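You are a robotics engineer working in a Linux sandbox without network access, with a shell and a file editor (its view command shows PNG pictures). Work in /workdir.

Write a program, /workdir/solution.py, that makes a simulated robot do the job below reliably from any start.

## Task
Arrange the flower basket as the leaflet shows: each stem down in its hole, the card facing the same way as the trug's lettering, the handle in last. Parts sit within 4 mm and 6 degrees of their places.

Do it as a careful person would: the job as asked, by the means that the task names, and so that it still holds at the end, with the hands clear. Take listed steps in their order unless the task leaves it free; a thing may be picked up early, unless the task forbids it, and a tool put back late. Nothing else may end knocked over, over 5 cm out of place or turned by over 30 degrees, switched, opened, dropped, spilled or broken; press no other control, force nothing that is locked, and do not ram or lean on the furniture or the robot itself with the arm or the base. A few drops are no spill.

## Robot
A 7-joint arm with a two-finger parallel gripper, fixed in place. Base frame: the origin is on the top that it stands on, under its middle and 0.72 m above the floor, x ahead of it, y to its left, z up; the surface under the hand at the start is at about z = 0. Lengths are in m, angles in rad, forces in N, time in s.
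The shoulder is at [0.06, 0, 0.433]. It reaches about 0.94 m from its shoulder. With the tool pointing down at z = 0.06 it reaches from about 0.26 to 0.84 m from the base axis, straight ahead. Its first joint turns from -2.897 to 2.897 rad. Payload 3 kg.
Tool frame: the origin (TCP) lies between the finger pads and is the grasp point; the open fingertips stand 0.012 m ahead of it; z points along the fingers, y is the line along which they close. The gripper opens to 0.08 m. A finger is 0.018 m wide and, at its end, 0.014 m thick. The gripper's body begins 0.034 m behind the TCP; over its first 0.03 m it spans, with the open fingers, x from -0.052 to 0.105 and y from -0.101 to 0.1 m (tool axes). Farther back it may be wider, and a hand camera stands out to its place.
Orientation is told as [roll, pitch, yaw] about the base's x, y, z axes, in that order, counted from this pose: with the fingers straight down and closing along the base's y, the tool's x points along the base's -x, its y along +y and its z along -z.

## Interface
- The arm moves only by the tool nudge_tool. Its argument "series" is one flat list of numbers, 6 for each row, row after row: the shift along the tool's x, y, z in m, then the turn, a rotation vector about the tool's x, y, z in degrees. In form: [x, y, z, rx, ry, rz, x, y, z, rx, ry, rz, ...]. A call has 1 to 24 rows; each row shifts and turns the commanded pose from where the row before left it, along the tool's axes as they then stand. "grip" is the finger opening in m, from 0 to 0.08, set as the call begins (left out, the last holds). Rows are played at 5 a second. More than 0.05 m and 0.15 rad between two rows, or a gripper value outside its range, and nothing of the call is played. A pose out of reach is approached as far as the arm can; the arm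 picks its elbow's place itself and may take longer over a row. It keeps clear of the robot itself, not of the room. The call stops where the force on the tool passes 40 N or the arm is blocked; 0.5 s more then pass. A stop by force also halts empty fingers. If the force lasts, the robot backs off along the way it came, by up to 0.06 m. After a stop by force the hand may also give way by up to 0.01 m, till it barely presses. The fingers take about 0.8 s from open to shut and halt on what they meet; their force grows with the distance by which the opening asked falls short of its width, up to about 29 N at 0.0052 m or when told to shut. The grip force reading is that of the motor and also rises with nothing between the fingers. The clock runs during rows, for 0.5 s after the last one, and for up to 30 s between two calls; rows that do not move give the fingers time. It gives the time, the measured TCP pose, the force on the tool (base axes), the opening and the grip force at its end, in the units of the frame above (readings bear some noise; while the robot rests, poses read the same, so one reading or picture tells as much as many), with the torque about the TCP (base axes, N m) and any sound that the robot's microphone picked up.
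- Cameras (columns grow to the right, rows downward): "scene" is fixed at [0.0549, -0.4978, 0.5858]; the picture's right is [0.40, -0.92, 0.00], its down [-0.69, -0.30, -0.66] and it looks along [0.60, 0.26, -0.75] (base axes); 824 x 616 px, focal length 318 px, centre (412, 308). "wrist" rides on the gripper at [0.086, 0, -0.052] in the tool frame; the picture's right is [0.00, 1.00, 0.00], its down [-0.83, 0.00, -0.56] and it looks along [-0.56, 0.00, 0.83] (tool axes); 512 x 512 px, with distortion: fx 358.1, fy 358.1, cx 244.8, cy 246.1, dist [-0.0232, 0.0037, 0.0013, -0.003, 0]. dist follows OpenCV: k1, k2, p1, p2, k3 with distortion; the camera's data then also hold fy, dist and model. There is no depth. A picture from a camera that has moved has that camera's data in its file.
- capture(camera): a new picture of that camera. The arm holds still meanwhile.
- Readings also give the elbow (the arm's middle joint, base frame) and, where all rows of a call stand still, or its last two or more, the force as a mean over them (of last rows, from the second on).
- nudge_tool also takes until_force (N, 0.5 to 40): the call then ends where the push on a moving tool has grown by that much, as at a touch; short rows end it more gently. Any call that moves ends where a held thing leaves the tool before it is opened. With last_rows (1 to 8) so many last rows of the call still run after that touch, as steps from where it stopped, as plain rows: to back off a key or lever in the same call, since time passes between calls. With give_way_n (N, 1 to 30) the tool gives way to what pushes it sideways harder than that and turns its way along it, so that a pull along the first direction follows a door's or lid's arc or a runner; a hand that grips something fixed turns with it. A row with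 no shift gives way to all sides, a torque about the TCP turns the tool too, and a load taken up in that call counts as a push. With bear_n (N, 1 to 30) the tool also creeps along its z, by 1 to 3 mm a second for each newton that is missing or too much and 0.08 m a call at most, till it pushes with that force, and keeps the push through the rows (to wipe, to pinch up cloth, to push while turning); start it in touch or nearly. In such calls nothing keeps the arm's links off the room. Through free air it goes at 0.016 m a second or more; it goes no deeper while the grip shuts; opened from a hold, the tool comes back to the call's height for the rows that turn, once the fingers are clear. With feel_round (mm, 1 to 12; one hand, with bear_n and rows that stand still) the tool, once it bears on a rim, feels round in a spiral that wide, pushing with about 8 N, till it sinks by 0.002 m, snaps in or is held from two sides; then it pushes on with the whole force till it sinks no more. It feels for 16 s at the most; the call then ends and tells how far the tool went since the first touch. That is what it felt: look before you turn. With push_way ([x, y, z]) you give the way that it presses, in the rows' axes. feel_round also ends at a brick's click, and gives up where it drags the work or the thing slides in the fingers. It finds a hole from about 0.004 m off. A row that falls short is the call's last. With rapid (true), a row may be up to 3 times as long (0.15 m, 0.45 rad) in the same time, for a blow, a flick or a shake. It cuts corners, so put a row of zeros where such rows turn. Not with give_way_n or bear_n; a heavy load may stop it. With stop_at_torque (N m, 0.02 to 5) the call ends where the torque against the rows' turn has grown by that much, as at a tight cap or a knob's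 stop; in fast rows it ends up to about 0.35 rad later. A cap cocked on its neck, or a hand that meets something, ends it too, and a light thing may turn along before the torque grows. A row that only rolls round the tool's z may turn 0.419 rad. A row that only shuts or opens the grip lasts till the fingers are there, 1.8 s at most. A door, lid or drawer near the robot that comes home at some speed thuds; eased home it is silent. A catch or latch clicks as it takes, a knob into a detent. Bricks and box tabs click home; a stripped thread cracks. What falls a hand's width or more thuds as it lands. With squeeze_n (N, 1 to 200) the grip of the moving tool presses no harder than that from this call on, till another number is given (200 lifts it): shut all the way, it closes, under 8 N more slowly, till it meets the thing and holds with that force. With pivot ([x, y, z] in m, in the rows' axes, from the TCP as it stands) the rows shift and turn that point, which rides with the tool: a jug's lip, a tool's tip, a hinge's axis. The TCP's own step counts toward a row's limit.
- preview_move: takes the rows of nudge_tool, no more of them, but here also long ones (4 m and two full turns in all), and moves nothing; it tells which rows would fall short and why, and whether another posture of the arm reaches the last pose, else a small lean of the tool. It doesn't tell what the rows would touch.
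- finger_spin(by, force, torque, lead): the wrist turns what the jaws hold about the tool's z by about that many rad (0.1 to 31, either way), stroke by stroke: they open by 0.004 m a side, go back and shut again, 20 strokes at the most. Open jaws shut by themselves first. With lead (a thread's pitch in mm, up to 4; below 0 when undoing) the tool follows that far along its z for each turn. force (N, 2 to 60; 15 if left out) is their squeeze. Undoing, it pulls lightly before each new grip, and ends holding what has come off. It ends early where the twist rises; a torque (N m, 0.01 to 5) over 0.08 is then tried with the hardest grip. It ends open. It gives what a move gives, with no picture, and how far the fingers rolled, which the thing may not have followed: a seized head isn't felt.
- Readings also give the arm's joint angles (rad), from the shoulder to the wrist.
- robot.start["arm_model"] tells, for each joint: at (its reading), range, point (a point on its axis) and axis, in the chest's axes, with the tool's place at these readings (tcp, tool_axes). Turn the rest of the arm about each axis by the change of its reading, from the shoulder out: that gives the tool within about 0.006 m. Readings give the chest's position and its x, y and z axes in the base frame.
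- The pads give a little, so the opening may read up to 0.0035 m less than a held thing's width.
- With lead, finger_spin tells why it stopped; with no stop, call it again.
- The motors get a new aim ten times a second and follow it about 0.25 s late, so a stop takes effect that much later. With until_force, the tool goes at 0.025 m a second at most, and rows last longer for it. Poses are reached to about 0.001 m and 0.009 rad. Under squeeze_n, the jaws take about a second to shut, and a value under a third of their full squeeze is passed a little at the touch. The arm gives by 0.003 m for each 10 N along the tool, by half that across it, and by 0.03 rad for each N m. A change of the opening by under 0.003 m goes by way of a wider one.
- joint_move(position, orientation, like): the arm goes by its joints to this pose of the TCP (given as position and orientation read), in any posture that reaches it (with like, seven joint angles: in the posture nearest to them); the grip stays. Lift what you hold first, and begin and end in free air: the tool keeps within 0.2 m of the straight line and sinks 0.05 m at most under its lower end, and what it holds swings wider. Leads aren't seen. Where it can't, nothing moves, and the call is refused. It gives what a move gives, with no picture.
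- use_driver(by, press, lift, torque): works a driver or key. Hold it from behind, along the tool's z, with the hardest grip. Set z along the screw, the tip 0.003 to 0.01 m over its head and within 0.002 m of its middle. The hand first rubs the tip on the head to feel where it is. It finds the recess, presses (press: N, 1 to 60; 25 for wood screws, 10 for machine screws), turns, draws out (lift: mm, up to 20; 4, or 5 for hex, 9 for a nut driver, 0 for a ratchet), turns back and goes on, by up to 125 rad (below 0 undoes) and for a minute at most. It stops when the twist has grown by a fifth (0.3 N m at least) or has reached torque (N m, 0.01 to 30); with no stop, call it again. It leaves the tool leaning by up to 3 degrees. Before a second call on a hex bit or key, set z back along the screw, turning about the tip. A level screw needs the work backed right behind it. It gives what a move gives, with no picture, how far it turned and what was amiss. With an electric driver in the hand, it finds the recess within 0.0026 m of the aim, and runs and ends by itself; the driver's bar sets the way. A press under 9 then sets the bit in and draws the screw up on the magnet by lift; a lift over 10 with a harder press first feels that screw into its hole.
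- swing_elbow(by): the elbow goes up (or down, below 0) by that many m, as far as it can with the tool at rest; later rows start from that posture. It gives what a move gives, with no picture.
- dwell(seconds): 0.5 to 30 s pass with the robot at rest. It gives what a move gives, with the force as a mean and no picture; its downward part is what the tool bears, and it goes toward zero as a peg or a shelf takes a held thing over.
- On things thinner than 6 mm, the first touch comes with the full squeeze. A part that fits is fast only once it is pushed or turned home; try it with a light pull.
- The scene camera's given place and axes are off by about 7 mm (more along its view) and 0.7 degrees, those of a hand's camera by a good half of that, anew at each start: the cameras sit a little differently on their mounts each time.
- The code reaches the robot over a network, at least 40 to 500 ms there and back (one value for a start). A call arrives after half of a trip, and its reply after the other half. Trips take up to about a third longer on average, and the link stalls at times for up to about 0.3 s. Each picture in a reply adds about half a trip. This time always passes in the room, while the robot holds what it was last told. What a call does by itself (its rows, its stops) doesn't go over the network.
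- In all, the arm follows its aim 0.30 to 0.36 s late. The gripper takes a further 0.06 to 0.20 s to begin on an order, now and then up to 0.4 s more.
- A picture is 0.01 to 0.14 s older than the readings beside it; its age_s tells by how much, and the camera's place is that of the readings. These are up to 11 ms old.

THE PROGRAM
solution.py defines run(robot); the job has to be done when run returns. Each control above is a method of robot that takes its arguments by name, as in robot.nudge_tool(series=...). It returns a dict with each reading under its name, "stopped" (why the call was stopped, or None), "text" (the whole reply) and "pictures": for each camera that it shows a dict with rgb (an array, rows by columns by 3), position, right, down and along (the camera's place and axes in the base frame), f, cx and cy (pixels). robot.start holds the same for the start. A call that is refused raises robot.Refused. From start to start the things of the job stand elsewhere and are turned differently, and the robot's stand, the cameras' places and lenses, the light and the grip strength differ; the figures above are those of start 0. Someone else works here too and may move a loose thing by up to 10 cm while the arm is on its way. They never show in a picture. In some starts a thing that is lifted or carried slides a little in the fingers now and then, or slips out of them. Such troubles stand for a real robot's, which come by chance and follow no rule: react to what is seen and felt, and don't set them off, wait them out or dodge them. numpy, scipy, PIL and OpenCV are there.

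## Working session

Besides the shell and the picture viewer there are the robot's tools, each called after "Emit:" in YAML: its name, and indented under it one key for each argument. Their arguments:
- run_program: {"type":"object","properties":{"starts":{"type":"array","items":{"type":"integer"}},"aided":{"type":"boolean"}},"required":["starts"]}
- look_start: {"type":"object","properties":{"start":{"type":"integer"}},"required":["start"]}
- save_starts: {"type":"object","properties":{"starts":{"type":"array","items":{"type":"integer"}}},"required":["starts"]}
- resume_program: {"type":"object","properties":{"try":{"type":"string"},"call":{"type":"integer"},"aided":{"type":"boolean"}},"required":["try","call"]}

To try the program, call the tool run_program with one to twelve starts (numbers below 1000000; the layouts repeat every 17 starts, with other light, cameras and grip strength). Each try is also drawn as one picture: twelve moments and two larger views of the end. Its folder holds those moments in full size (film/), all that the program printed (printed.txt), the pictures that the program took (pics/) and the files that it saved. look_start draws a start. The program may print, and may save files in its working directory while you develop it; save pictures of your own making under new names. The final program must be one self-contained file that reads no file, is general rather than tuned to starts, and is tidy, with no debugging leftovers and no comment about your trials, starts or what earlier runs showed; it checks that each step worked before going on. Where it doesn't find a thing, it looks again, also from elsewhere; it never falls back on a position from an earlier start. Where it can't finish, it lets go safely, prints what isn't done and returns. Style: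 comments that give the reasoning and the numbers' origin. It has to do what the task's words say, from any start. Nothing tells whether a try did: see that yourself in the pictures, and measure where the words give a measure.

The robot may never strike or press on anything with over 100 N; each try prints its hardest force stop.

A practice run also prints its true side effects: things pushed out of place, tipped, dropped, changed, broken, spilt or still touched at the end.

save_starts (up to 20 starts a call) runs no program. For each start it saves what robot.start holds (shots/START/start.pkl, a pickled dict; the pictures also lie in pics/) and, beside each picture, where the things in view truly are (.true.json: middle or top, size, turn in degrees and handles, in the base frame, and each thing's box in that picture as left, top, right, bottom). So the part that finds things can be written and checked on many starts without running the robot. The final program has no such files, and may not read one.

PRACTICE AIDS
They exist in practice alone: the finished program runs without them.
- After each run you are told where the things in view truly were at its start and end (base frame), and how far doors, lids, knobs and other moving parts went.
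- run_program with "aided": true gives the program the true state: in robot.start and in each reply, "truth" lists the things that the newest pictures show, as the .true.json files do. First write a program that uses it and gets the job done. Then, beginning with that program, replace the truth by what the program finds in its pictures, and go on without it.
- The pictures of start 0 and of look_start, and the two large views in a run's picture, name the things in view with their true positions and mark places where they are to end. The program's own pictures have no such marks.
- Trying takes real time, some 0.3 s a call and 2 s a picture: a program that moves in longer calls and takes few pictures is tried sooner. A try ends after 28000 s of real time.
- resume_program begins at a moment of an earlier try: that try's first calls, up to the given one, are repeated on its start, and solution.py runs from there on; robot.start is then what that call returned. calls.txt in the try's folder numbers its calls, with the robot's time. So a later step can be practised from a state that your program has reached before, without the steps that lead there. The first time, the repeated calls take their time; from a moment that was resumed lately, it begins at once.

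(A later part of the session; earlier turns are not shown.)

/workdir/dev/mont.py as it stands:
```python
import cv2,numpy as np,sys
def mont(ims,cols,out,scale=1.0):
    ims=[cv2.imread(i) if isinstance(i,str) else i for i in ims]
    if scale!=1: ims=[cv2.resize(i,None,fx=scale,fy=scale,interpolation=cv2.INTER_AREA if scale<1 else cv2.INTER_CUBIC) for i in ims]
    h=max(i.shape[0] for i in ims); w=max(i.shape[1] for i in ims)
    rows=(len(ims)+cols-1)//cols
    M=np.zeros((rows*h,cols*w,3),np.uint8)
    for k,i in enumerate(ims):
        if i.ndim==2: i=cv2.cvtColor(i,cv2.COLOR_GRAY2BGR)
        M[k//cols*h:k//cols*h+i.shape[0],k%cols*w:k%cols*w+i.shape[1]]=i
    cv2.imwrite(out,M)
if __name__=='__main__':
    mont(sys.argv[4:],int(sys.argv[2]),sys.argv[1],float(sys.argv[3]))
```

```bash
cd /workdir; cat parts/90_hand.py parts/95_job.py; cat dev/x_log.py dev/x_run.py dev/x_exp.py dev/mk.sh
```

```text
# ---------------------------------------------------------------------------------------------
# The hand: picking up, measuring in the fingers, setting in and laying down.
# ---------------------------------------------------------------------------------------------

TOUCH = 4  # N: well over the force reading's noise of 1 N, and harmless to foam and wire


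class Feeler:
    """Works out where a hole is from the heights at which a tip lands round it: on the chamfer it
    lands the deeper the nearer it is. Offsets are along and across the way in which a held thing
    can slide between the pads; the camera measures that way to 2.5 mm, the other to 1 mm."""

    STEP = 0.0004

    def __init__(self, slot):
        self.slot = slot
        self.x, self.y, self.z = np.meshgrid(*(np.arange(-count, count + 1) * self.STEP for count in (25, 12, 15)),
                                             indexing="ij")
        self.odds = (1 + ((self.x / 0.0025) ** 2 + (self.y / 0.001) ** 2 + (self.z / 0.002) ** 2) / 4) ** -3

    def best(self):
        """The offset at which the tip is most likely to go in."""
        odds = ndimage.gaussian_filter(self.odds.sum(2), 0.6 * self.slot.play / self.STEP, mode="constant")
        at = np.unravel_index(odds.argmax(), odds.shape)
        return np.array([self.x[at][0], self.y[at][0]])

    def landed(self, offset, depth):
        off = np.hypot(self.x - offset[0], self.y - offset[1])
        misfit = (np.maximum(self.slot.chamfer - off, 0) + self.z - depth) / 0.0005
        self.odds *= (0.03 + ramp(off, self.slot.play, 0.001)) * (1 + misfit ** 2 / 4) ** -2.5


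class Hand:
    """Handles one thing at a time, and raises a Mishap where a step is not as it should be."""

    def __init__(self, arm, eyes, world):
        self.arm, self.eyes, self.world = arm, eyes, world
        self.hold = self.grasp = None  # grasp: the tool's pose in the held thing's frame
        self.gripped = 0.0             # the width that the fingers read when they took it

    def _carry(self, thing, grasp):
        self.world.held, self.grasp = thing, grasp
        own = inverse(grasp) if thing else None
        self.arm.load = Thing(thing.kind, own).balls(np.eye(4)) if thing else NO_BALLS
        self.eyes.held = [carry(own, part.points) for part in thing.kind.parts] if thing else []

    def _here(self):
        return self.arm.tool[:3, 3]

    def _keep(self):
        """Makes sure that the held thing is still between the fingers."""
        if self.world.held and self.arm.width < 0.3 * self.gripped:
            name = self.world.held.kind.name
            self._carry(None, None)
            raise Mishap(f"the {name} slipped out", self._here())

    def _go(self, joints, stops):
        """Goes to the first of some stops, in a posture from which the arm can follow the rest."""
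        for _ in range(3):
            legs = self.arm.route(joints, stops[0], self.world.obstacles(), stops[1:])
            arrived = legs is not None and self.arm.travel(legs)
            self._keep()
            if arrived:
                return
            self.arm.withdraw(self.world.obstacles(), 0.2)
        raise Mishap("the arm found no way")

    # -- Picking up ----------------------------------------------------------------------------

    def pick(self, thing, hold, move):
        arm, world, name = self.arm, self.world, thing.kind.name
        arm.withdraw(world.obstacles())
        arm.grip(hold.opening)
        self._go(move.joints, move.stops)
        planned = thing.frame
        if not world.stays(thing, [self.eyes.snap()]):
            raise Mishap(f"the {name} is no longer where it was", thing.anchor)
        before, at, after = thing.frame @ inverse(planned) @ np.array(move.stops)
        self.eyes.pictures.clear()
        if arm.line(before, shifted(at, 0.2 * (before - at)[:3, 3]), step=0.005, rest=0, until_force=TOUCH):
            arm.line(at, step=0.0025, until_force=TOUCH)
        off = inverse(at) @ arm.tool
        note("reached", thing, np.round(1000 * off[:3, 3], 1), arm.force)
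        # The pads give by up to 3.5 mm, and a chenille head squeezes to under half its width.
        if norm(off[:3, 3]) > 0.004 or not 0.2 * hold.width < arm.grip(0) < hold.width + 0.003:
            note("no grip", arm.width)
            arm.grip(hold.opening)
            arm.line(before, step=0.01)
            raise Mishap(f"the fingers did not get the {name}", thing.anchor)
        note("gripped", arm.width, hold.width)
        world.things.remove(thing)
        self.hold, self.gripped = hold, arm.width
        self._carry(thing, hold.tool @ pose(off[:3, 3] * (1, 0, 1)))  # the fingers centre it
        free = arm.line(shifted(arm.aim, (after - at)[:3, 3]), step=0.004, until_force=3 * TOUCH)
        self._keep()
        if not free:
            self.let_go(arm.tool @ inverse(self.grasp))
            raise Mishap(f"the {name} did not come free", thing.anchor)
        arm.withdraw(world.obstacles())
        self._keep()
        self.gauge(thing.anchor)

    def gauge(self, *places):
        """Measures how the held thing sits. The pads leave it free to slide in their plane and to
        turn about the line between them; if it is not where it was, those ways are searched."""
        arm, kind, picture = self.arm, self.world.held.kind, self.eyes.shoot()
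        frame = arm.tool @ inverse(self.grasp)
        pivot = pose(self.hold.point, self.grasp[:3, :3])
        middles, halves, _ = hand_boxes(arm.width, body=False)
        fingers = Obstacles([Shape(list(zip(arm.tool @ pose(middles), halves)))])

        def fitted(start, doubts):
            thing = Thing(kind, start)
            match, = fit_outlines([Fit(thing, [picture], doubts, pivot, fingers)], REACHES[2:])
            return match.found + 0.5 * score(kind, thing.frame, [picture]), match, thing.frame

        best = fitted(frame, (0.001, 0.0005, 0.001, 0.03, 0.03, 0.03))
        if best[1].found < 0.5:
            slides = lattice(np.linspace(-0.012, 0.012, 7), 0, np.linspace(-0.012, 0.012, 7))
            turns = np.linspace(-0.8, 0.8, 65)
            trials = pose(slides[:, None], spin(turns[:, None] * (0, 1, 0))).reshape(-1, 4, 4)
            frames = frame @ pivot @ trials @ inverse(pivot)
            unlikely = (8 * norm(slides)[:, None] + 0.1 * np.abs(turns)).ravel()
            other = fitted(frames[(score(kind, frames, [picture]) - unlikely).argmax()], (0.003, 0.0005, 0.003, 0.04, 0.08, 0.04))
            note("gauge other", best[0], other[0])
            best = other if other[0] > best[0] + 0.3 else best
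        fit, match, measured = best
        change = inverse(frame @ pivot) @ measured @ pivot
        note("gauge", Thing(kind, frame), Thing(kind, measured), fit, *match, np.round(1000 * change[:3, 3], 1), np.round(np.degrees(turn_of(change[:3, :3])), 1), arm.width)
        if match.found > 0.25:
            self._carry(self.world.held, inverse(measured) @ arm.tool)
        elif self.hold.width < 0.005 and score(kind, frame, [picture]) < 0.1 and match.in_view > 0.5:
            self._carry(None, None)
            raise Mishap(f"the {kind.name} is not in the fingers", self._here(), *places)
        self.eyes.keep(picture)

    # -- Setting down --------------------------------------------------------------------------

    def let_go(self, frame):
        """Opens the fingers just enough, and draws them back; the thing is then taken to be at frame."""
        arm, thing = self.arm, self.world.held
        arm.grip(self.hold.width + RELEASE)
        self._carry(None, None)
        arm.line(backed(arm.aim, 0.04), step=0.008, until_force=2 * TOUCH)
        thing.frame = frame
        self.world.things.append(thing)
        self.eyes.pictures.clear()

    def _plan(self, goals, costs):
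        move = best_setting(self.arm, self.world.held.kind, goals, costs, self.grasp, self.hold.width,
                            self.world.obstacles())
        if move is None:
            raise Mishap(f"there is no room to set the {self.world.held.kind.name} down as it is held")
        return move

    def _show(self, move):
        """Gauges the held thing close to where it is to go, with bare table behind it and the
        trug in view beside it."""
        arm, hover, kind = self.arm, move.stops[0], self.world.held.kind
        obstacles, screens = self.world.obstacles(), self.world.screens()
        offsets = np.concatenate([length * cone(0, 0.6, 1.1, count=8) for length in (0.04, 0.08, 0.13)])
        tools = shifted(hover, offsets)
        gaps = np.minimum(obstacles.hand_gap(tools, hand_boxes(arm.width)), obstacles.load_gap(tools, arm.load))
        costs = np.where(gaps > 0.008, 4 * norm(offsets) + 20 * np.maximum(0.03 - gaps, 0), np.inf)
        view, trug = self.eyes.pictures[-1], carry(self.world.one(TRUG).frame, TRUG.marks[0][1])
        for index in np.flatnonzero(np.isfinite(costs)):
            camera = tools[index] @ self.eyes.mount
            points = carry(tools[index] @ inverse(self.grasp), kind.marks[-1][1])
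            behind = points + np.geomspace(0.01, 0.5, 30)[:, None, None] * unit(points - camera[:3, 3])
            costs[index] += 2 * (screens.point_gap(behind).min(0) < 0.005).mean() \
                - 2 * view.shows(view.pixels(carry(view.given @ inverse(camera), trug))).mean() * (kind is BRICK)
        for index in cheapest(costs)[:8]:
            joints = arm.follows(move.joints, [hover, tools[index]], obstacles)
            if joints is not None:
                self._go(joints, [tools[index], *move.stops])
                break
        self.eyes.pictures.clear()
        self.gauge()

    def set_in(self, basket, slot):
        """Brings the held thing over its place in the basket, feels it in, and lets go."""
        for _ in range(3):
            self._show(self._plan(*basket.goals(slot)))
            move = self._plan(*basket.goals(slot))
            self._go(move.joints, move.stops)
            own = inverse(basket.goal(slot)) @ move.stops[1] @ inverse(self.grasp)
            self.eyes.snap()
            if not basket.stays(self.eyes.pictures):
                self.world.review(basket.goal(slot)[:3, 3])
            elif self._feel_in(slot, basket.goal(slot) @ own, own[2, 3]):
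                return self.let_go(basket.goal(slot) @ shifted(own, -own[2, 3] * UP))
        raise Mishap(f"the {slot.kind.name} did not go into its place", basket.goal(slot)[:3, 3])

    def _feel_in(self, slot, goal, short):
        """Lowers the held thing to a goal that is short of home; tells whether it went in. Where
        it lands on the rim, it is lifted and tried where the hole is then likeliest."""
        arm, feeler, tip = self.arm, Feeler(slot), inverse(self.grasp)[:3, 3]
        along, mouth = unit(np.cross(arm.tool[:3, 1], UP)), goal[:3, 3] + (slot.depth - short) * UP
        axes = np.array([along, np.cross(UP, along), -UP])
        clear = 0.005
        for _ in range(8):
            above = shifted(goal @ self.grasp, feeler.best() @ axes[:2] + (slot.depth - short + clear) * UP)
            if arm.line(above, step=0.005, until_force=slot.push):
                arm.trim(above, tip)
                note("above", Thing(slot.kind, arm.tool @ inverse(self.grasp)))
                if arm.line(shifted(arm.aim, -(clear + 0.006) * UP), step=0.001, rest=0, until_force=slot.push):
                    arm.line(shifted(arm.aim, -(slot.depth - short - 0.006) * UP), step=0.002, until_force=slot.push)
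            self._keep()
            *offset, depth = axes @ (carry(arm.tool, tip) - mouth)
            note("felt", Thing(slot.kind, arm.tool @ inverse(self.grasp)), np.round(1000 * np.array(offset), 1), "depth", 1000 * depth, "of", slot.depth - short, arm.force)
            # The chamfers end 4 mm down, and the height in the fingers is good to about 3 mm.
            if depth > (0.009 if slot.kind in STEMS else slot.depth - 0.008):
                return True
            feeler.landed(offset, depth)
            clear = max(0.003, 0.003 - depth)
            arm.shift((clear + depth) * UP, step=0.005, rest=0)
        arm.shift(0.02 * UP, step=0.01)
        return False

    def put_down(self, goals, costs):
        """Sets the held thing on the table at the best of some goals, and finds how it came to rest."""
        arm, world, thing = self.arm, self.world, self.world.held
        move = self._plan(goals, costs)
        self._go(move.joints, move.stops)
        self.gauge()
        goal = move.stops[1] @ inverse(self.grasp)
        arm.line(shifted(move.stops[1], 0.008 * UP), step=0.005, until_force=TOUCH)
        if not arm.stopped:
            arm.line(move.stops[1], step=0.001, until_force=TOUCH)
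        self._keep()
        self.let_go(goal)
        if not world.confirm(thing):
            world.things.remove(thing)
            raise Mishap(f"the {thing.kind.name} is not where it was put", goal[:3, 3])


# ---------------------------------------------------------------------------------------------
# The job: which part goes next, and what has to be moved first.
# ---------------------------------------------------------------------------------------------

EASY = 2.2  # a transfer that costs more is so awkward that laying the flower down anew is safer
TRIES = 7   # for each of the leaflet's places


class Job:
    def __init__(self, robot):
        self.arm = Arm(robot)
        self.eyes = Eyes(robot, self.arm)
        self.world = World(self.arm, self.eyes)
        self.basket, self.hand = Basket(self.world), Hand(self.arm, self.eyes, self.world)
        self.laid = Counter()  # how often each flower has been laid down anew

    # -- Choosing ------------------------------------------------------------------------------

    def transfer(self, thing, slot, vary=False):
        """The cost, the hold and the pick that bring a thing straight to a slot, or None."""
        obstacles, is_flower = self.world.obstacles(thing), thing.kind in FLOWERS
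        pairs = grips(thing, [hold for hold in HOLDS[thing.kind] if not hold.rough], not is_flower)
        if vary and pairs:
            pairs = varied(thing, pairs, obstacles)
        return pairs and best_transfer(self.arm, thing, pairs, *self.basket.goals(slot), obstacles,
                                       lambda hold: unseen_tip(hold) * (thing.kind in STEMS))

    def any_pick(self, thing, obstacles):
        """A hold and a pick, however rough, that get a thing off its place, or None."""
        pairs = grips(thing, HOLDS[thing.kind], True)
        return pairs and (next(picks(self.arm, thing, pairs, obstacles), None)
                          or next(picks(self.arm, thing, varied(thing, pairs, obstacles), obstacles), None))

    def resting_places(self, kind, avoid=()):
        """Frames in which a flower can be laid on free table and be taken again with a good hold,
        and their costs. Only the table between the base and the things is sure to be there."""
        world, axes = self.world, self.world.one(LEAFLET).frame
        known = carry(inverse(axes), np.vstack([np.zeros(3)] + [thing.points for thing in world.things]))
        low, high = known.min(0)[:2] + 0.02, known.max(0)[:2] - 0.02
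        spots = carry(axes, lattice(*(np.arange(a, b, 0.025) for a, b in zip(low, high)), 0))
        obstacles = Obstacles(world.obstacles().shapes + self.basket.to_come())
        around = Obstacles(obstacles.shapes[1:])  # all but the table
        spots = spots[(around.point_gap(spots + 0.01 * UP) > 0.035) & (np.abs(norm(spots) - 0.55) < 0.27)]
        frames = np.concatenate([shifted(lying(kind, np.zeros(3), yaw), spots) for yaw in np.arange(12) * np.pi / 6])
        tips = carry(inverse(axes), frames[:, :3, 3])[:, :2]
        frames = frames[((tips > low) & (tips < high)).all(1)]
        free = around.load_gap(frames, Thing(kind, np.eye(4)).balls(np.eye(4))[::3])
        costs = np.where(free > 0.015, 15 * (0.06 - free), np.inf)
        for place in avoid:
            costs += 10 * np.maximum(0.3 - norm((frames[:, :3, 3] - place)[:, :2]), 0)
        frames, costs = frames[cheapest(costs)], costs[cheapest(costs)]
        # The usual holds: on the head, leaning by 45 degrees with the camera high or low.
        ease = np.zeros(len(frames))
        for side, turn in ((1, np.eye(4)), (-1, HALF_TURN)):
            hold = hold_at(np.mean(kind.drum[:2]) * UP, 0, 2 * kind.drum[2] + 0.016, 0, 45 * side)
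            tools = frames @ turn @ hold.tool
            tools = tools if tools[0, 2, 2] < 0 else frames @ turn @ HALF_TURN @ hold.tool
            gaps = np.minimum(*(around.hand_gap(backed(tools, by), hand_boxes(hold.opening)) for by in (0, BACK_OFF)))
            own = cheapest(np.where((gaps > 0.008) & workable(tools, -1), costs, np.inf))[:160]
            ease[own] += np.exp(-self.arm.reachable(tools[own], obstacles, effort=0)[1] - 20 * np.maximum(0.03 - gaps[own], 0))
        costs = np.where(ease > 0, costs - np.log(ease + 1e-9), np.inf)
        best = cheapest(costs)[:60]
        return (np.concatenate([twins(kind, shifted(frame, 0.001 * UP)) for frame in frames[best]] + [np.zeros((0, 4, 4))]),
                np.repeat(costs[best], 24))

    # -- Doing ---------------------------------------------------------------------------------

    def lay_anew(self, thing, avoid=(), depth=0):
        """Moves a flower to free table, and before it one that is in its way; tells whether it could."""
        world = self.world
        found = self.any_pick(thing, world.obstacles(thing))
        if found:
            note("LAY ANEW", thing, nm(found[0]), found[1].cost)
            self.hand.pick(thing, *found)
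            self.laid[thing] += 1
            self.hand.put_down(*self.resting_places(thing.kind, avoid))
            return True
        return depth < 2 and self.make_way(thing, avoid, depth)

    def make_way(self, thing, avoid=(), depth=0):
        """Moves the nearest flower without which a thing can be picked up; tells whether it could."""
        near = sorted((other for other in self.basket.loose(*FLOWERS)
                       if other is not thing and norm(other.middle - thing.middle) < 0.3),
                      key=lambda other: norm(other.middle - thing.middle))
        for group in [[other] for other in near[:4]] + [near]:
            if group and self.any_pick(thing, self.world.obstacles(thing, *group)):
                return any(self.lay_anew(other, (*avoid, thing.middle), depth + 1) for other in group)
        return False

    def save_hemmed_in(self):
        """Moves the flowers that the growing basket would put out of reach."""
        world, basket = self.world, self.basket
        for thing in basket.loose(*FLOWERS):
            if not self.laid[thing] and Obstacles([world.one(TRUG).shape()]).point_gap(thing.points).min() < 0.2:
                last = [slot for slot in STEPS if slot.kind is thing.kind][-1]
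                now = world.obstacles(thing)
                if not self.any_pick(thing, Obstacles(now.shapes + basket.to_come(last))) and self.any_pick(thing, now):
                    self.lay_anew(thing)

    def advance(self, slot):
        """Fills a slot, or does one thing that brings that nearer."""
        world, loose = self.world, self.basket.loose(slot.kind)
        if not loose:
            raise Mishap(f"no {slot.kind.name} was found", world.one(TRUG).anchor)
        for vary in (False, True):
            plans = [(*plan, thing) for thing in loose for plan in [self.transfer(thing, slot, vary)] if plan]
            cost, hold, pick, thing = min(plans, key=lambda plan: plan[0], default=(np.inf, None, None, None))
            note("PLAN", slot.name, cost, thing, hold and nm(hold))
            if cost > EASY and slot.kind in FLOWERS and not (thing and self.laid[thing]) \
                    and any(self.lay_anew(each) for each in sorted(loose, key=self.laid.__getitem__)):
                return
            if plans:
                self.hand.pick(thing, hold, pick)
                self.hand.set_in(self.basket, slot)
                return self.basket.inspect(thing)
        if not any(self.make_way(thing) for thing in loose):
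            raise Mishap(f"the {slot.kind.name} is out of the hand's reach", loose[0].anchor)

    def empty_hand(self):
        thing = self.world.held
        if thing:
            self.hand.put_down(*self.resting_places(thing.kind))

    def build(self):
        tries, checked = Counter(), []
        self.save_hemmed_in()
        while True:
            undone = self.basket.undone()
            slot = undone[0] if undone else None
            tries[slot] += 1
            if tries[slot] > TRIES:
                raise Trouble("a step failed too often")
            try:
                self.empty_hand()
                # The whole basket is checked before the handle closes it, and again at the end.
                if len(undone) < 2 and checked != [undone]:
                    self.basket.inspect(*[self.basket.filling(each) for each in STEPS if each not in undone])
                    checked = [undone]
                elif slot:
                    checked = []
                    self.advance(slot)
                else:
                    return
            except Mishap as mishap:
                print(f"Trying again: {mishap}.")
                note("MISHAP", mishap)
                for place in mishap.places:
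                    self.world.review(place)


# ---- development only ----
import pickle as _pickle, time as _time, traceback as _tb
np.set_printoptions(suppress=True,precision=4,linewidth=200)
_LOG=open('log.txt','w'); _S=dict(t=0.0,truth=[],calls=0,pics=[])
_MID={'trug':(0,0,.025),'brick':(0,0,.029),'flower board':(0,0,.017),'handle board':(0,0,.018),'leaflet':(0,.0965,.133),'handle':(0,0,.101),'card':(0,0,.037),'red rose':(0,0,.036),'pink rose':(0,0,.036),'daisy':(0,0,.054),'sunflower':(0,0,.071),'lavender':(0,0,.0725)}
_KEY={'handle':'cane','red rose':'red ch','pink rose':'pink ch','daisy':'daisy','sunflower':'sunfl','lavender':'lavender'}
def _vs(th):
    n=th.kind.name; c=carry(th.frame,_MID[n]); L=[t for t in _S['truth'] if _KEY.get(n,n) in t['name']]
    s='<%s %s z%s'%(n,np.round(c,3),np.round(th.frame[:3,2],2))
    if L:
        t=min(L,key=lambda t:norm(c-t['centre'])); e=1000*(c-t['centre'])
        s+=' err%s'%np.round(e,1) if norm(e)<40 else ' FALSE?'
        s+=' dtilt%.0f'%(np.degrees(np.arccos(np.clip(th.frame[2,2],-1,1)))-t.get('tilt',0))
        if n in('trug','brick','card','handle','leaflet') or 'board' in n: s+=' dyaw%.1f'%((np.degrees(yaw_of(th.frame))-t['yaw']+180)%360-180)
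    return s+'>'
def note(*words):
    def f(w):
        if isinstance(w,Thing): return _vs(w)
        if isinstance(w,(float,np.floating)): return '%.3g'%w
        return str(w)
    print('[%d|%.0f|%.0f]'%(_S['calls'],_S['t'],_time.process_time()),*map(f,words),file=_LOG,flush=True)
class _Spy:
    def __init__(s,robot): s.r=robot; s.Refused=robot.Refused; s.start=robot.start; s._take(robot.start)
    def _take(s,o):
        _S['t']=o.get('time',_S['t']) or _S['t']
        new=o.get('truth') or []
        names=[t['name'] for t in new]
        old=[u for u in _S['truth'] if u['name'] not in names or ('chenille' in u['name'] and 'sunfl' not in u['name'] and names.count(u['name'])<2 and all(t['name']!=u['name'] or norm(np.subtract(t['centre'],u['centre']))>0.004 for t in new))]
        _S['truth']=list(new)+old[:40]
    def __getattr__(s,name):
        def call(**k):
            _S['calls']+=1
            try: o=getattr(s.r,name)(**k)
            except s.r.Refused as e:
                note('REFUSED',name,str(e)[:150]); raise
            s._take(o)
            if o.get('stopped'): note('  stopped',name,str(o['stopped'])[:90],o.get('wrist_force'))
            if o.get('sound') or 'thud' in o.get('text',''): note('  SOUND',[l for l in o.get('text','').split('\n') if 'thud' in l or 'sound' in l])
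            return o
        return call
_snap=Eyes.shoot
def _snap2(self):
    p=_snap(self); p.call=_S['calls']; _S['pics'].append(dict(call=p.call,tool=self.arm.tool,width=self.arm.width,joints=self.arm.joints,truth=_S['truth'],held=self.held)); return p
Eyes.shoot=_snap2
def _dump(world,name):
    _pickle.dump(dict(things=[(t.kind.name,t.frame) for t in world.things],walls=tuple(world.walls),error=world.eyes.wrist.error,balance=world.eyes.wrist.balance,pics=_S['pics'],truth=_S['truth'],joints=world.arm.joints,call=_S['calls']),open(name,'wb'))

def nm(h):
    H=h.tool; lean=np.degrees(np.arccos(np.clip(-H[2,2],-1,1)))*(1 if H[2,0]<1e-6 else -1)
    return ('rim' if abs(H[2,1])>0.95 else '%d'%round(lean))+'/w%.0f/z%.0f/o%.0f%s'%(1000*h.width,1000*h.point[2],1000*h.opening,'R'*h.rough)
def _key(start): return '%.4f %.4f %.3f'%(start['position'][0],start['position'][1],start['pictures']['wrist']['f'])
def run(robot):
    robot=_Spy(robot); job=Job(robot); world=job.world
    try:
        C=_pickle.loads(_CACHE).get(_key(robot.start)) if '_CACHE' in globals() else None
        if C:
            K={k.name:k for k in (*PARTS,TRUG,RACK,BOARD,LEAFLET)}
            world.things=[Thing(K[n],np.array(f)) for n,f in C['things']]; world.walls=Shape([(np.array(a),np.array(b)) for a,b in C['walls']]); world.unseen=0.08
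            job.eyes.wrist.error=np.array(C['error']); job.eyes.wrist.balance=np.array(C['balance'])
        else:
            world.survey(); _dump(world,'world.pkl')
        for t in world.things: note('START',t)
        job.build()
        job.arm.withdraw(world.obstacles(),0.25)
    except Exception as e: note(_tb.format_exc()); print('EXC',repr(e)[:100])
    for t in world.things: note('FINAL',t)
    note('cpu',_time.process_time())
    print('undone',len(job.basket.undone()),'cpu %.0f'%_time.process_time(),'calls',_S['calls'])
    _dump(world,'end.pkl')

# experiment: a different short list of steps for each start, and a cap on the time
_run0=run
def run(robot):
    global STEPS
    k=_pickle.loads(_CACHE)[_key(robot.start)]['k']; S=STEPS
    lists=[(2,6,11),(4,8,9),(6,2,1),(8,4,11),(2,9,6),(9,1,4),(1,7,5),(7,3,11),(3,8,10),(5,11,7),(10,6,3),(11,5,8)]
    STEPS=(S[0],)+tuple(S[i] for i in lists[k%12])
    Job.save_hemmed_in=lambda s:None
    adv=Job.advance
    def advance(s,slot):
        if _S['t']>400: raise Trouble('time')
        return adv(s,slot)
    Job.advance=advance
    _run0(robot)
#!/bin/bash
# usage: mk.sh [extra files]  -> solution.py from parts + extras
cd /workdir; cat parts/*.py "$@" > solution.py; python3 -c "import ast;ast.parse(open('solution.py').read())" && wc -l solution.py
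```

```bash
cd /workdir; cat dev/lib.py dev/t_dry.py; wc runs/013_*/log.txt; ls runs/013_start0
```

```text
import glob,pickle,json,sys,os,time
sys.path.insert(0,'/workdir/dev')
from mont import mont
for f in sorted(glob.glob('/workdir/parts/*.py')): exec(compile(open(f).read(),f,'exec'))
np.set_printoptions(suppress=True,linewidth=200,precision=4)
def blank_fingers(picture, tool, width):
    for middle, half, _ in zip(*hand_boxes(width, body=False)): picture.blank(carry(tool, corners(middle - half, middle + half)))
def start_of(i): return pickle.load(open(f'/workdir/shots/{i}/start.pkl','rb'))
DATA={int(d.split('start')[1].split('/')[0]):d for d in sorted(glob.glob('/workdir/runs/00[89]_start*/data.pkl'))}
def load(i):
    S=pickle.load(open(DATA[i],'rb')); w=Camera(); pics=[]; T=[]
    for s in S:
        s['data']['rgb']=cv2.imdecode(s['data']['rgb'],1)
        if s['cam']=='wrist':
            p=Picture(s['data'],w); p.tool=s['tool']; p.width=s['width']; p.tag=s['tag']; p.joints=s['joints']; blank_fingers(p,p.tool,p.width); pics.append(p)
        for t in s['truth']:
            if not any(t['name']==u['name'] and norm(np.subtract(t['centre'],u['centre']))<0.004 for u in T): T.append(t)
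    return pics,T
def tframe(T,name):
    t=[t for t in T if name in t['name']][0]; return flat_pose(*t['centre'][:2],np.radians(t['yaw']),t['foot_top_z'][0])
def bgr(p): return np.ascontiguousarray(p.rgb[...,::-1])
def crop(im,c,r,z=1):
    M=np.array([[z,0,r*z-c[0]*z],[0,z,r*z-c[1]*z]],float); return cv2.warpAffine(im,M,(int(2*r*z),int(2*r*z)),flags=cv2.INTER_CUBIC)
def cload(i):
    pics,T=load(i); pics[0].camera.error=pickle.load(open('/workdir/dev/cal.pkl','rb'))[i]; return pics,T
def rect(p,frame,u,v,xr,yr,res,grid=0.01,gain=1.0):
    """plane through frame's origin spanned by local axes u,v"""
    X,Y=np.meshgrid(np.arange(xr[0],xr[1],res),np.arange(yr[1],yr[0],-res))
    P=carry(frame,X[...,None]*np.array(u,float)+Y[...,None]*np.array(v,float))
    im=cv2.remap(bgr(p),p.pixels(P).astype(np.float32),None,cv2.INTER_CUBIC)
    im=np.clip(im*gain,0,255).astype(np.uint8)
    if grid:
        for x in np.arange(np.ceil(xr[0]/grid),xr[1]/grid):
            c=int(round((x*grid-xr[0])/res)); cv2.line(im,(c,0),(c,5),(0,255,255))
            if x%2==0: cv2.putText(im,'%d'%round(x*grid*1000),(c-10,15),0,0.3,(0,255,255))
            for y in np.arange(np.ceil(yr[0]/grid),yr[1]/grid):
                r=int(round((yr[1]-y*grid)/res)); im[min(r,im.shape[0]-1),min(c,im.shape[1]-1)]=(0,255,255)
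        for y in np.arange(np.ceil(yr[0]/grid),yr[1]/grid):
            r=int(round((yr[1]-y*grid)/res)); cv2.line(im,(0,r),(5,r),(0,255,255))
            if y%2==0: cv2.putText(im,'%d'%round(y*grid*1000),(6,r+3),0,0.3,(0,255,255))
    return im
KN={'trug':TRUG,'brick':BRICK,'flower board':RACK,'handle board':BOARD,'leaflet':LEAFLET,'cane':HANDLE,'card':CARD,'red':RED_ROSE,'pink':PINK_ROSE,'daisy':DAISY,'sunfl':SUNFLOWER,'laven':LAVENDER}
MID={'trug':(0,0,.025),'brick':(0,0,.029),'flower board':(0,0,.017),'handle board':(0,0,.018),'leaflet':(0,.0965,.133),'cane':(0,0,.101),'card':(0,0,.037),'red':(0,0,.036),'pink':(0,0,.036),'daisy':(0,0,.054),'sunfl':(0,0,.071),'laven':(0,0,.0725)}
def terr(T,n,th):
    c=carry(th.frame,MID[n]); L=[t for t in T if n in t['name'] or ('board' in n and 'board' in t['name'])]
    if not L: return None,None
    t=min(L,key=lambda t:norm(c-t['centre'])); return c-t['centre'],t
PAL={'blue':(255,100,0),'green':(0,200,0),'wood':(40,90,140),'yellow':(0,255,255),'purple':(255,0,160),'pink':(200,150,255),'red':(0,0,255),'pale':(255,255,255)}
def maskim(p):
    im=np.zeros(p.rgb.shape,np.float32)
    for k,c in PAL.items():
        m=p.mask(k)[...,None]/255.; im=im*(1-m)+m*np.array(c)
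    return (im*(p.clear[...,None]>0)).astype(np.uint8)
def draw(im,p,th,col=(0,255,255)):
    pts,_,_=outline(th.kind.parts,th.frame,p)
    for x,y in p.pixels(pts):
        if 0<=x<im.shape[1]-1 and 0<=y<im.shape[0]-1: im[int(round(y)),int(round(x))]=col
    return im
KINDS={k.name:k for k in KN.values()}
def rload(d,name='world.pkl'):
    d=d if '/' in d else '/workdir/runs/'+d
    W=pickle.load(open(d+'/'+name,'rb')); cam=Camera(); cam.error=W['error']; cam.balance=W['balance']; pics=[]
    files=sorted(glob.glob(d+'/pics/*_wrist.png'),key=lambda f:int(os.path.basename(f).split('_')[0]))
    for m,f in zip(W['pics'],files[1:]):
        j=json.load(open(f[:-3]+'json')); j['rgb']=cv2.imread(f)[...,::-1]
        p=Picture(j,cam); p.__dict__.update(m); blank_fingers(p,p.tool,p.width); pics.append(p)
    W['things']=[Thing(KINDS[n],f) for n,f in W['things']]
    return pics,W
def zoom(p,th,size=250,margin=1.25,mask=False,gain=1.0,col=(0,255,255),pts=None):
    px=p.pixels(th.points if pts is None else pts); c=(px.min(0)+px.max(0))/2; r=min(max((px.max(0)-px.min(0)).max()/2*margin,15),300); z=size/2/r
    M=np.array([[z,0,size/2-c[0]*z],[0,z,size/2-c[1]*z]]); im=cv2.warpAffine(maskim(p) if mask else np.clip(bgr(p)*gain,0,255).astype(np.uint8),M,(size,size),flags=cv2.INTER_CUBIC)
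    q=p.pixels(outline(th.kind.parts,th.frame,p)[0])@M[:,:2].T+M[:,2]
    for x,y in q: cv2.circle(im,(int(round(x)),int(round(y))),0,col,-1)
    cv2.putText(im,str(getattr(p,'call','')),(2,12),0,0.4,(255,255,255))
    return im
class FakeEyes: pass
def rworld(run,name='world.pkl'):
    pics,W=rload(run,name); st=start_of(int(run.split('start')[1])%17)
    class R: start=st
    arm=Arm(R); arm.joints=W['joints']; arm.tool=arm.aim=arm.chain.forward(arm.joints[None])[0]
    e=FakeEyes(); e.pictures=pics; w=World(arm,e); w.things=W['things']; w.walls=Shape(*W['walls']); w.truth=W['truth']; w.unseen=0.08
    return w
def wpics(run,name='end.pkl'):
    """pictures by call number"""
    d='/workdir/runs/'+run; W=pickle.load(open(d+'/'+name,'rb')); cam=Camera(); cam.error=W['error']; cam.balance=W['balance']; out={}
    files=sorted(glob.glob(d+'/pics/*_wrist.png'),key=lambda f:int(os.path.basename(f).split('_')[0]))[1:]
    js=[json.load(open(f[:-3]+'json')) for f in files]; i=0
    for m in W['pics']:
        eye=carry(m['tool'],(0.086,0,-0.052))
        while i<len(files) and norm(eye-js[i]['position'])>0.004: i+=1
        if i==len(files): break
        j=dict(js[i]); j['rgb']=cv2.imread(files[i])[...,::-1]; i+=1
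        p=Picture(j,cam); p.__dict__.update(m); blank_fingers(p,p.tool,p.width); out[m['call']]=p
    W['things']=[Thing(KINDS[n],f) for n,f in W['things']]
    return out,W
def held_thing(p,kind):
    src=np.concatenate([q.points for q in kind.parts]); dst=carry(p.tool,np.concatenate(p.held))
    R,_=Rotation.align_vectors(dst-dst.mean(0),src-src.mean(0)); R=R.as_matrix(); return Thing(kind,pose(dst.mean(0)-R@src.mean(0),R))
# kinematic dry run: no pictures, no contacts
exec(open('/workdir/dev/t_map.py').read())
import traceback
exec(open('/workdir/dev/x_run.py').read().split('def _key')[0])
class Fake:
    class Refused(Exception): pass
    def __init__(s,k):
        s.start=start_of(k); s.chain=Chain(s.start); s.q=np.array(s.start['joint angles']); s.w=0.08; s.t=0; s.calls=0; s.pics=0
        a=Arm(s); s.T=a.tool; s.q=s.chain.solve(s.q[None],s.T[None],10)[0][0]; d=s.start['pictures']['wrist']; s.d=d
        s.mount=inverse(s.T)@pose(d['position'],np.column_stack([d['right'],d['down'],d['along']])); s.expect=0.01
    def out(s,stopped=None):
        s.calls+=1
        return {'position':s.T[:3,3],'orientation':Rotation.from_matrix(s.T[:3,:3]@TOOL_DOWN).as_euler('xyz'),'joint angles':s.q,'grip_width':s.w,'wrist_force':[0,0,0],'stopped':stopped}
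    def nudge_tool(s,series,grip=None,**k):
        R=np.reshape(series,(-1,6)); assert 1<=len(R)<=24 and norm(R[:,:3]).max()<=0.05 and np.radians(norm(R[:,3:])).max()<=0.15
        if grip is not None: s.w=grip if grip>0 else s.expect
        s.t+=0.8
        for r in R:
            T=s.T@pose(r[:3],spin(np.radians(r[3:]))); q,ok=s.chain.solve(s.q[None],T[None],8); s.t+=max(0.2,norm(r[:3])/0.025*('until_force' in k))
            if not ok[0]: print('   SHORT',T[:3,3]); return s.out('short')
            s.T,s.q=T,q[0]
        return s.out()
    def joint_move(s,position,orientation,like):
        s.T=pose(position,Rotation.from_euler('xyz',orientation).as_matrix()@TOOL_DOWN); s.t+=1.5+np.abs(s.q-like).max()*1.3; s.q=np.array(like); return s.out()
    def capture(s,camera):
        F=s.T@s.mount; s.pics+=1; s.t+=0.3
        return {'pictures':{'wrist':dict(s.d,position=F[:3,3],right=F[:3,0],down=F[:3,1],along=F[:3,2])}}
V='-v' in sys.argv
def note(*w):
    if V or w[0] in('LAY ANEW','PLAN','MISHAP'): print('  [%.0f|%.0f]'%(R.t,time.process_time()-T0),*[('<%s %s>'%(x.kind.name,x.anchor.round(3)) if isinstance(x,Thing) else '%.3g'%x if isinstance(x,float) else x) for x in w],flush=True)
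World.stays=lambda s,t,p:True
World.confirm=lambda s,t:bool(s.near_views(t))
Hand.gauge=lambda s,*p:s.eyes.snap()
_pick=Hand.pick
def pick(s,thing,hold,move): R.expect=hold.width*0.8; return _pick(s,thing,hold,move)
Hand.pick=pick
if __name__=='__main__' and 't_dry' in sys.argv[0]:
  for k in [a for a in sys.argv[1:] if a[0]!='-']:
    w=pw(RUNS[int(k)]); R=Fake(int(k)); T0=time.process_time(); job=Job(R); job.world.things=w.things; job.world.walls=w.walls; job.world.unseen=0.08
    print('LAYOUT',k)
    try: job.build()
    except Exception: traceback.print_exc()
    print('END',k,'undone',len(job.basket.undone()),'t %.0f cpu %.0f calls %d pics %d'%(R.t,time.process_time()-T0,R.calls,R.pics),flush=True)
   154   2718  16499 runs/013_start0/log.txt
    66   1076   6520 runs/013_start1/log.txt
   138   2275  14293 runs/013_start10/log.txt
   268   5486  32871 runs/013_start11/log.txt
   162   2621  16303 runs/013_start2/log.txt
    55    694   4289 runs/013_start3/log.txt
    86   1225   7513 runs/013_start4/log.txt
    56    664   4414 runs/013_start5/log.txt
    74   1191   6966 runs/013_start6/log.txt
   167   3495  21380 runs/013_start7/log.txt
    55    716   4445 runs/013_start8/log.txt
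   134   2550  15440 runs/013_start9/log.txt
  1415  24711 150933 total
calls.txt
end.pkl
film
film.png
log.txt
pics
printed.txt
solution.py
```

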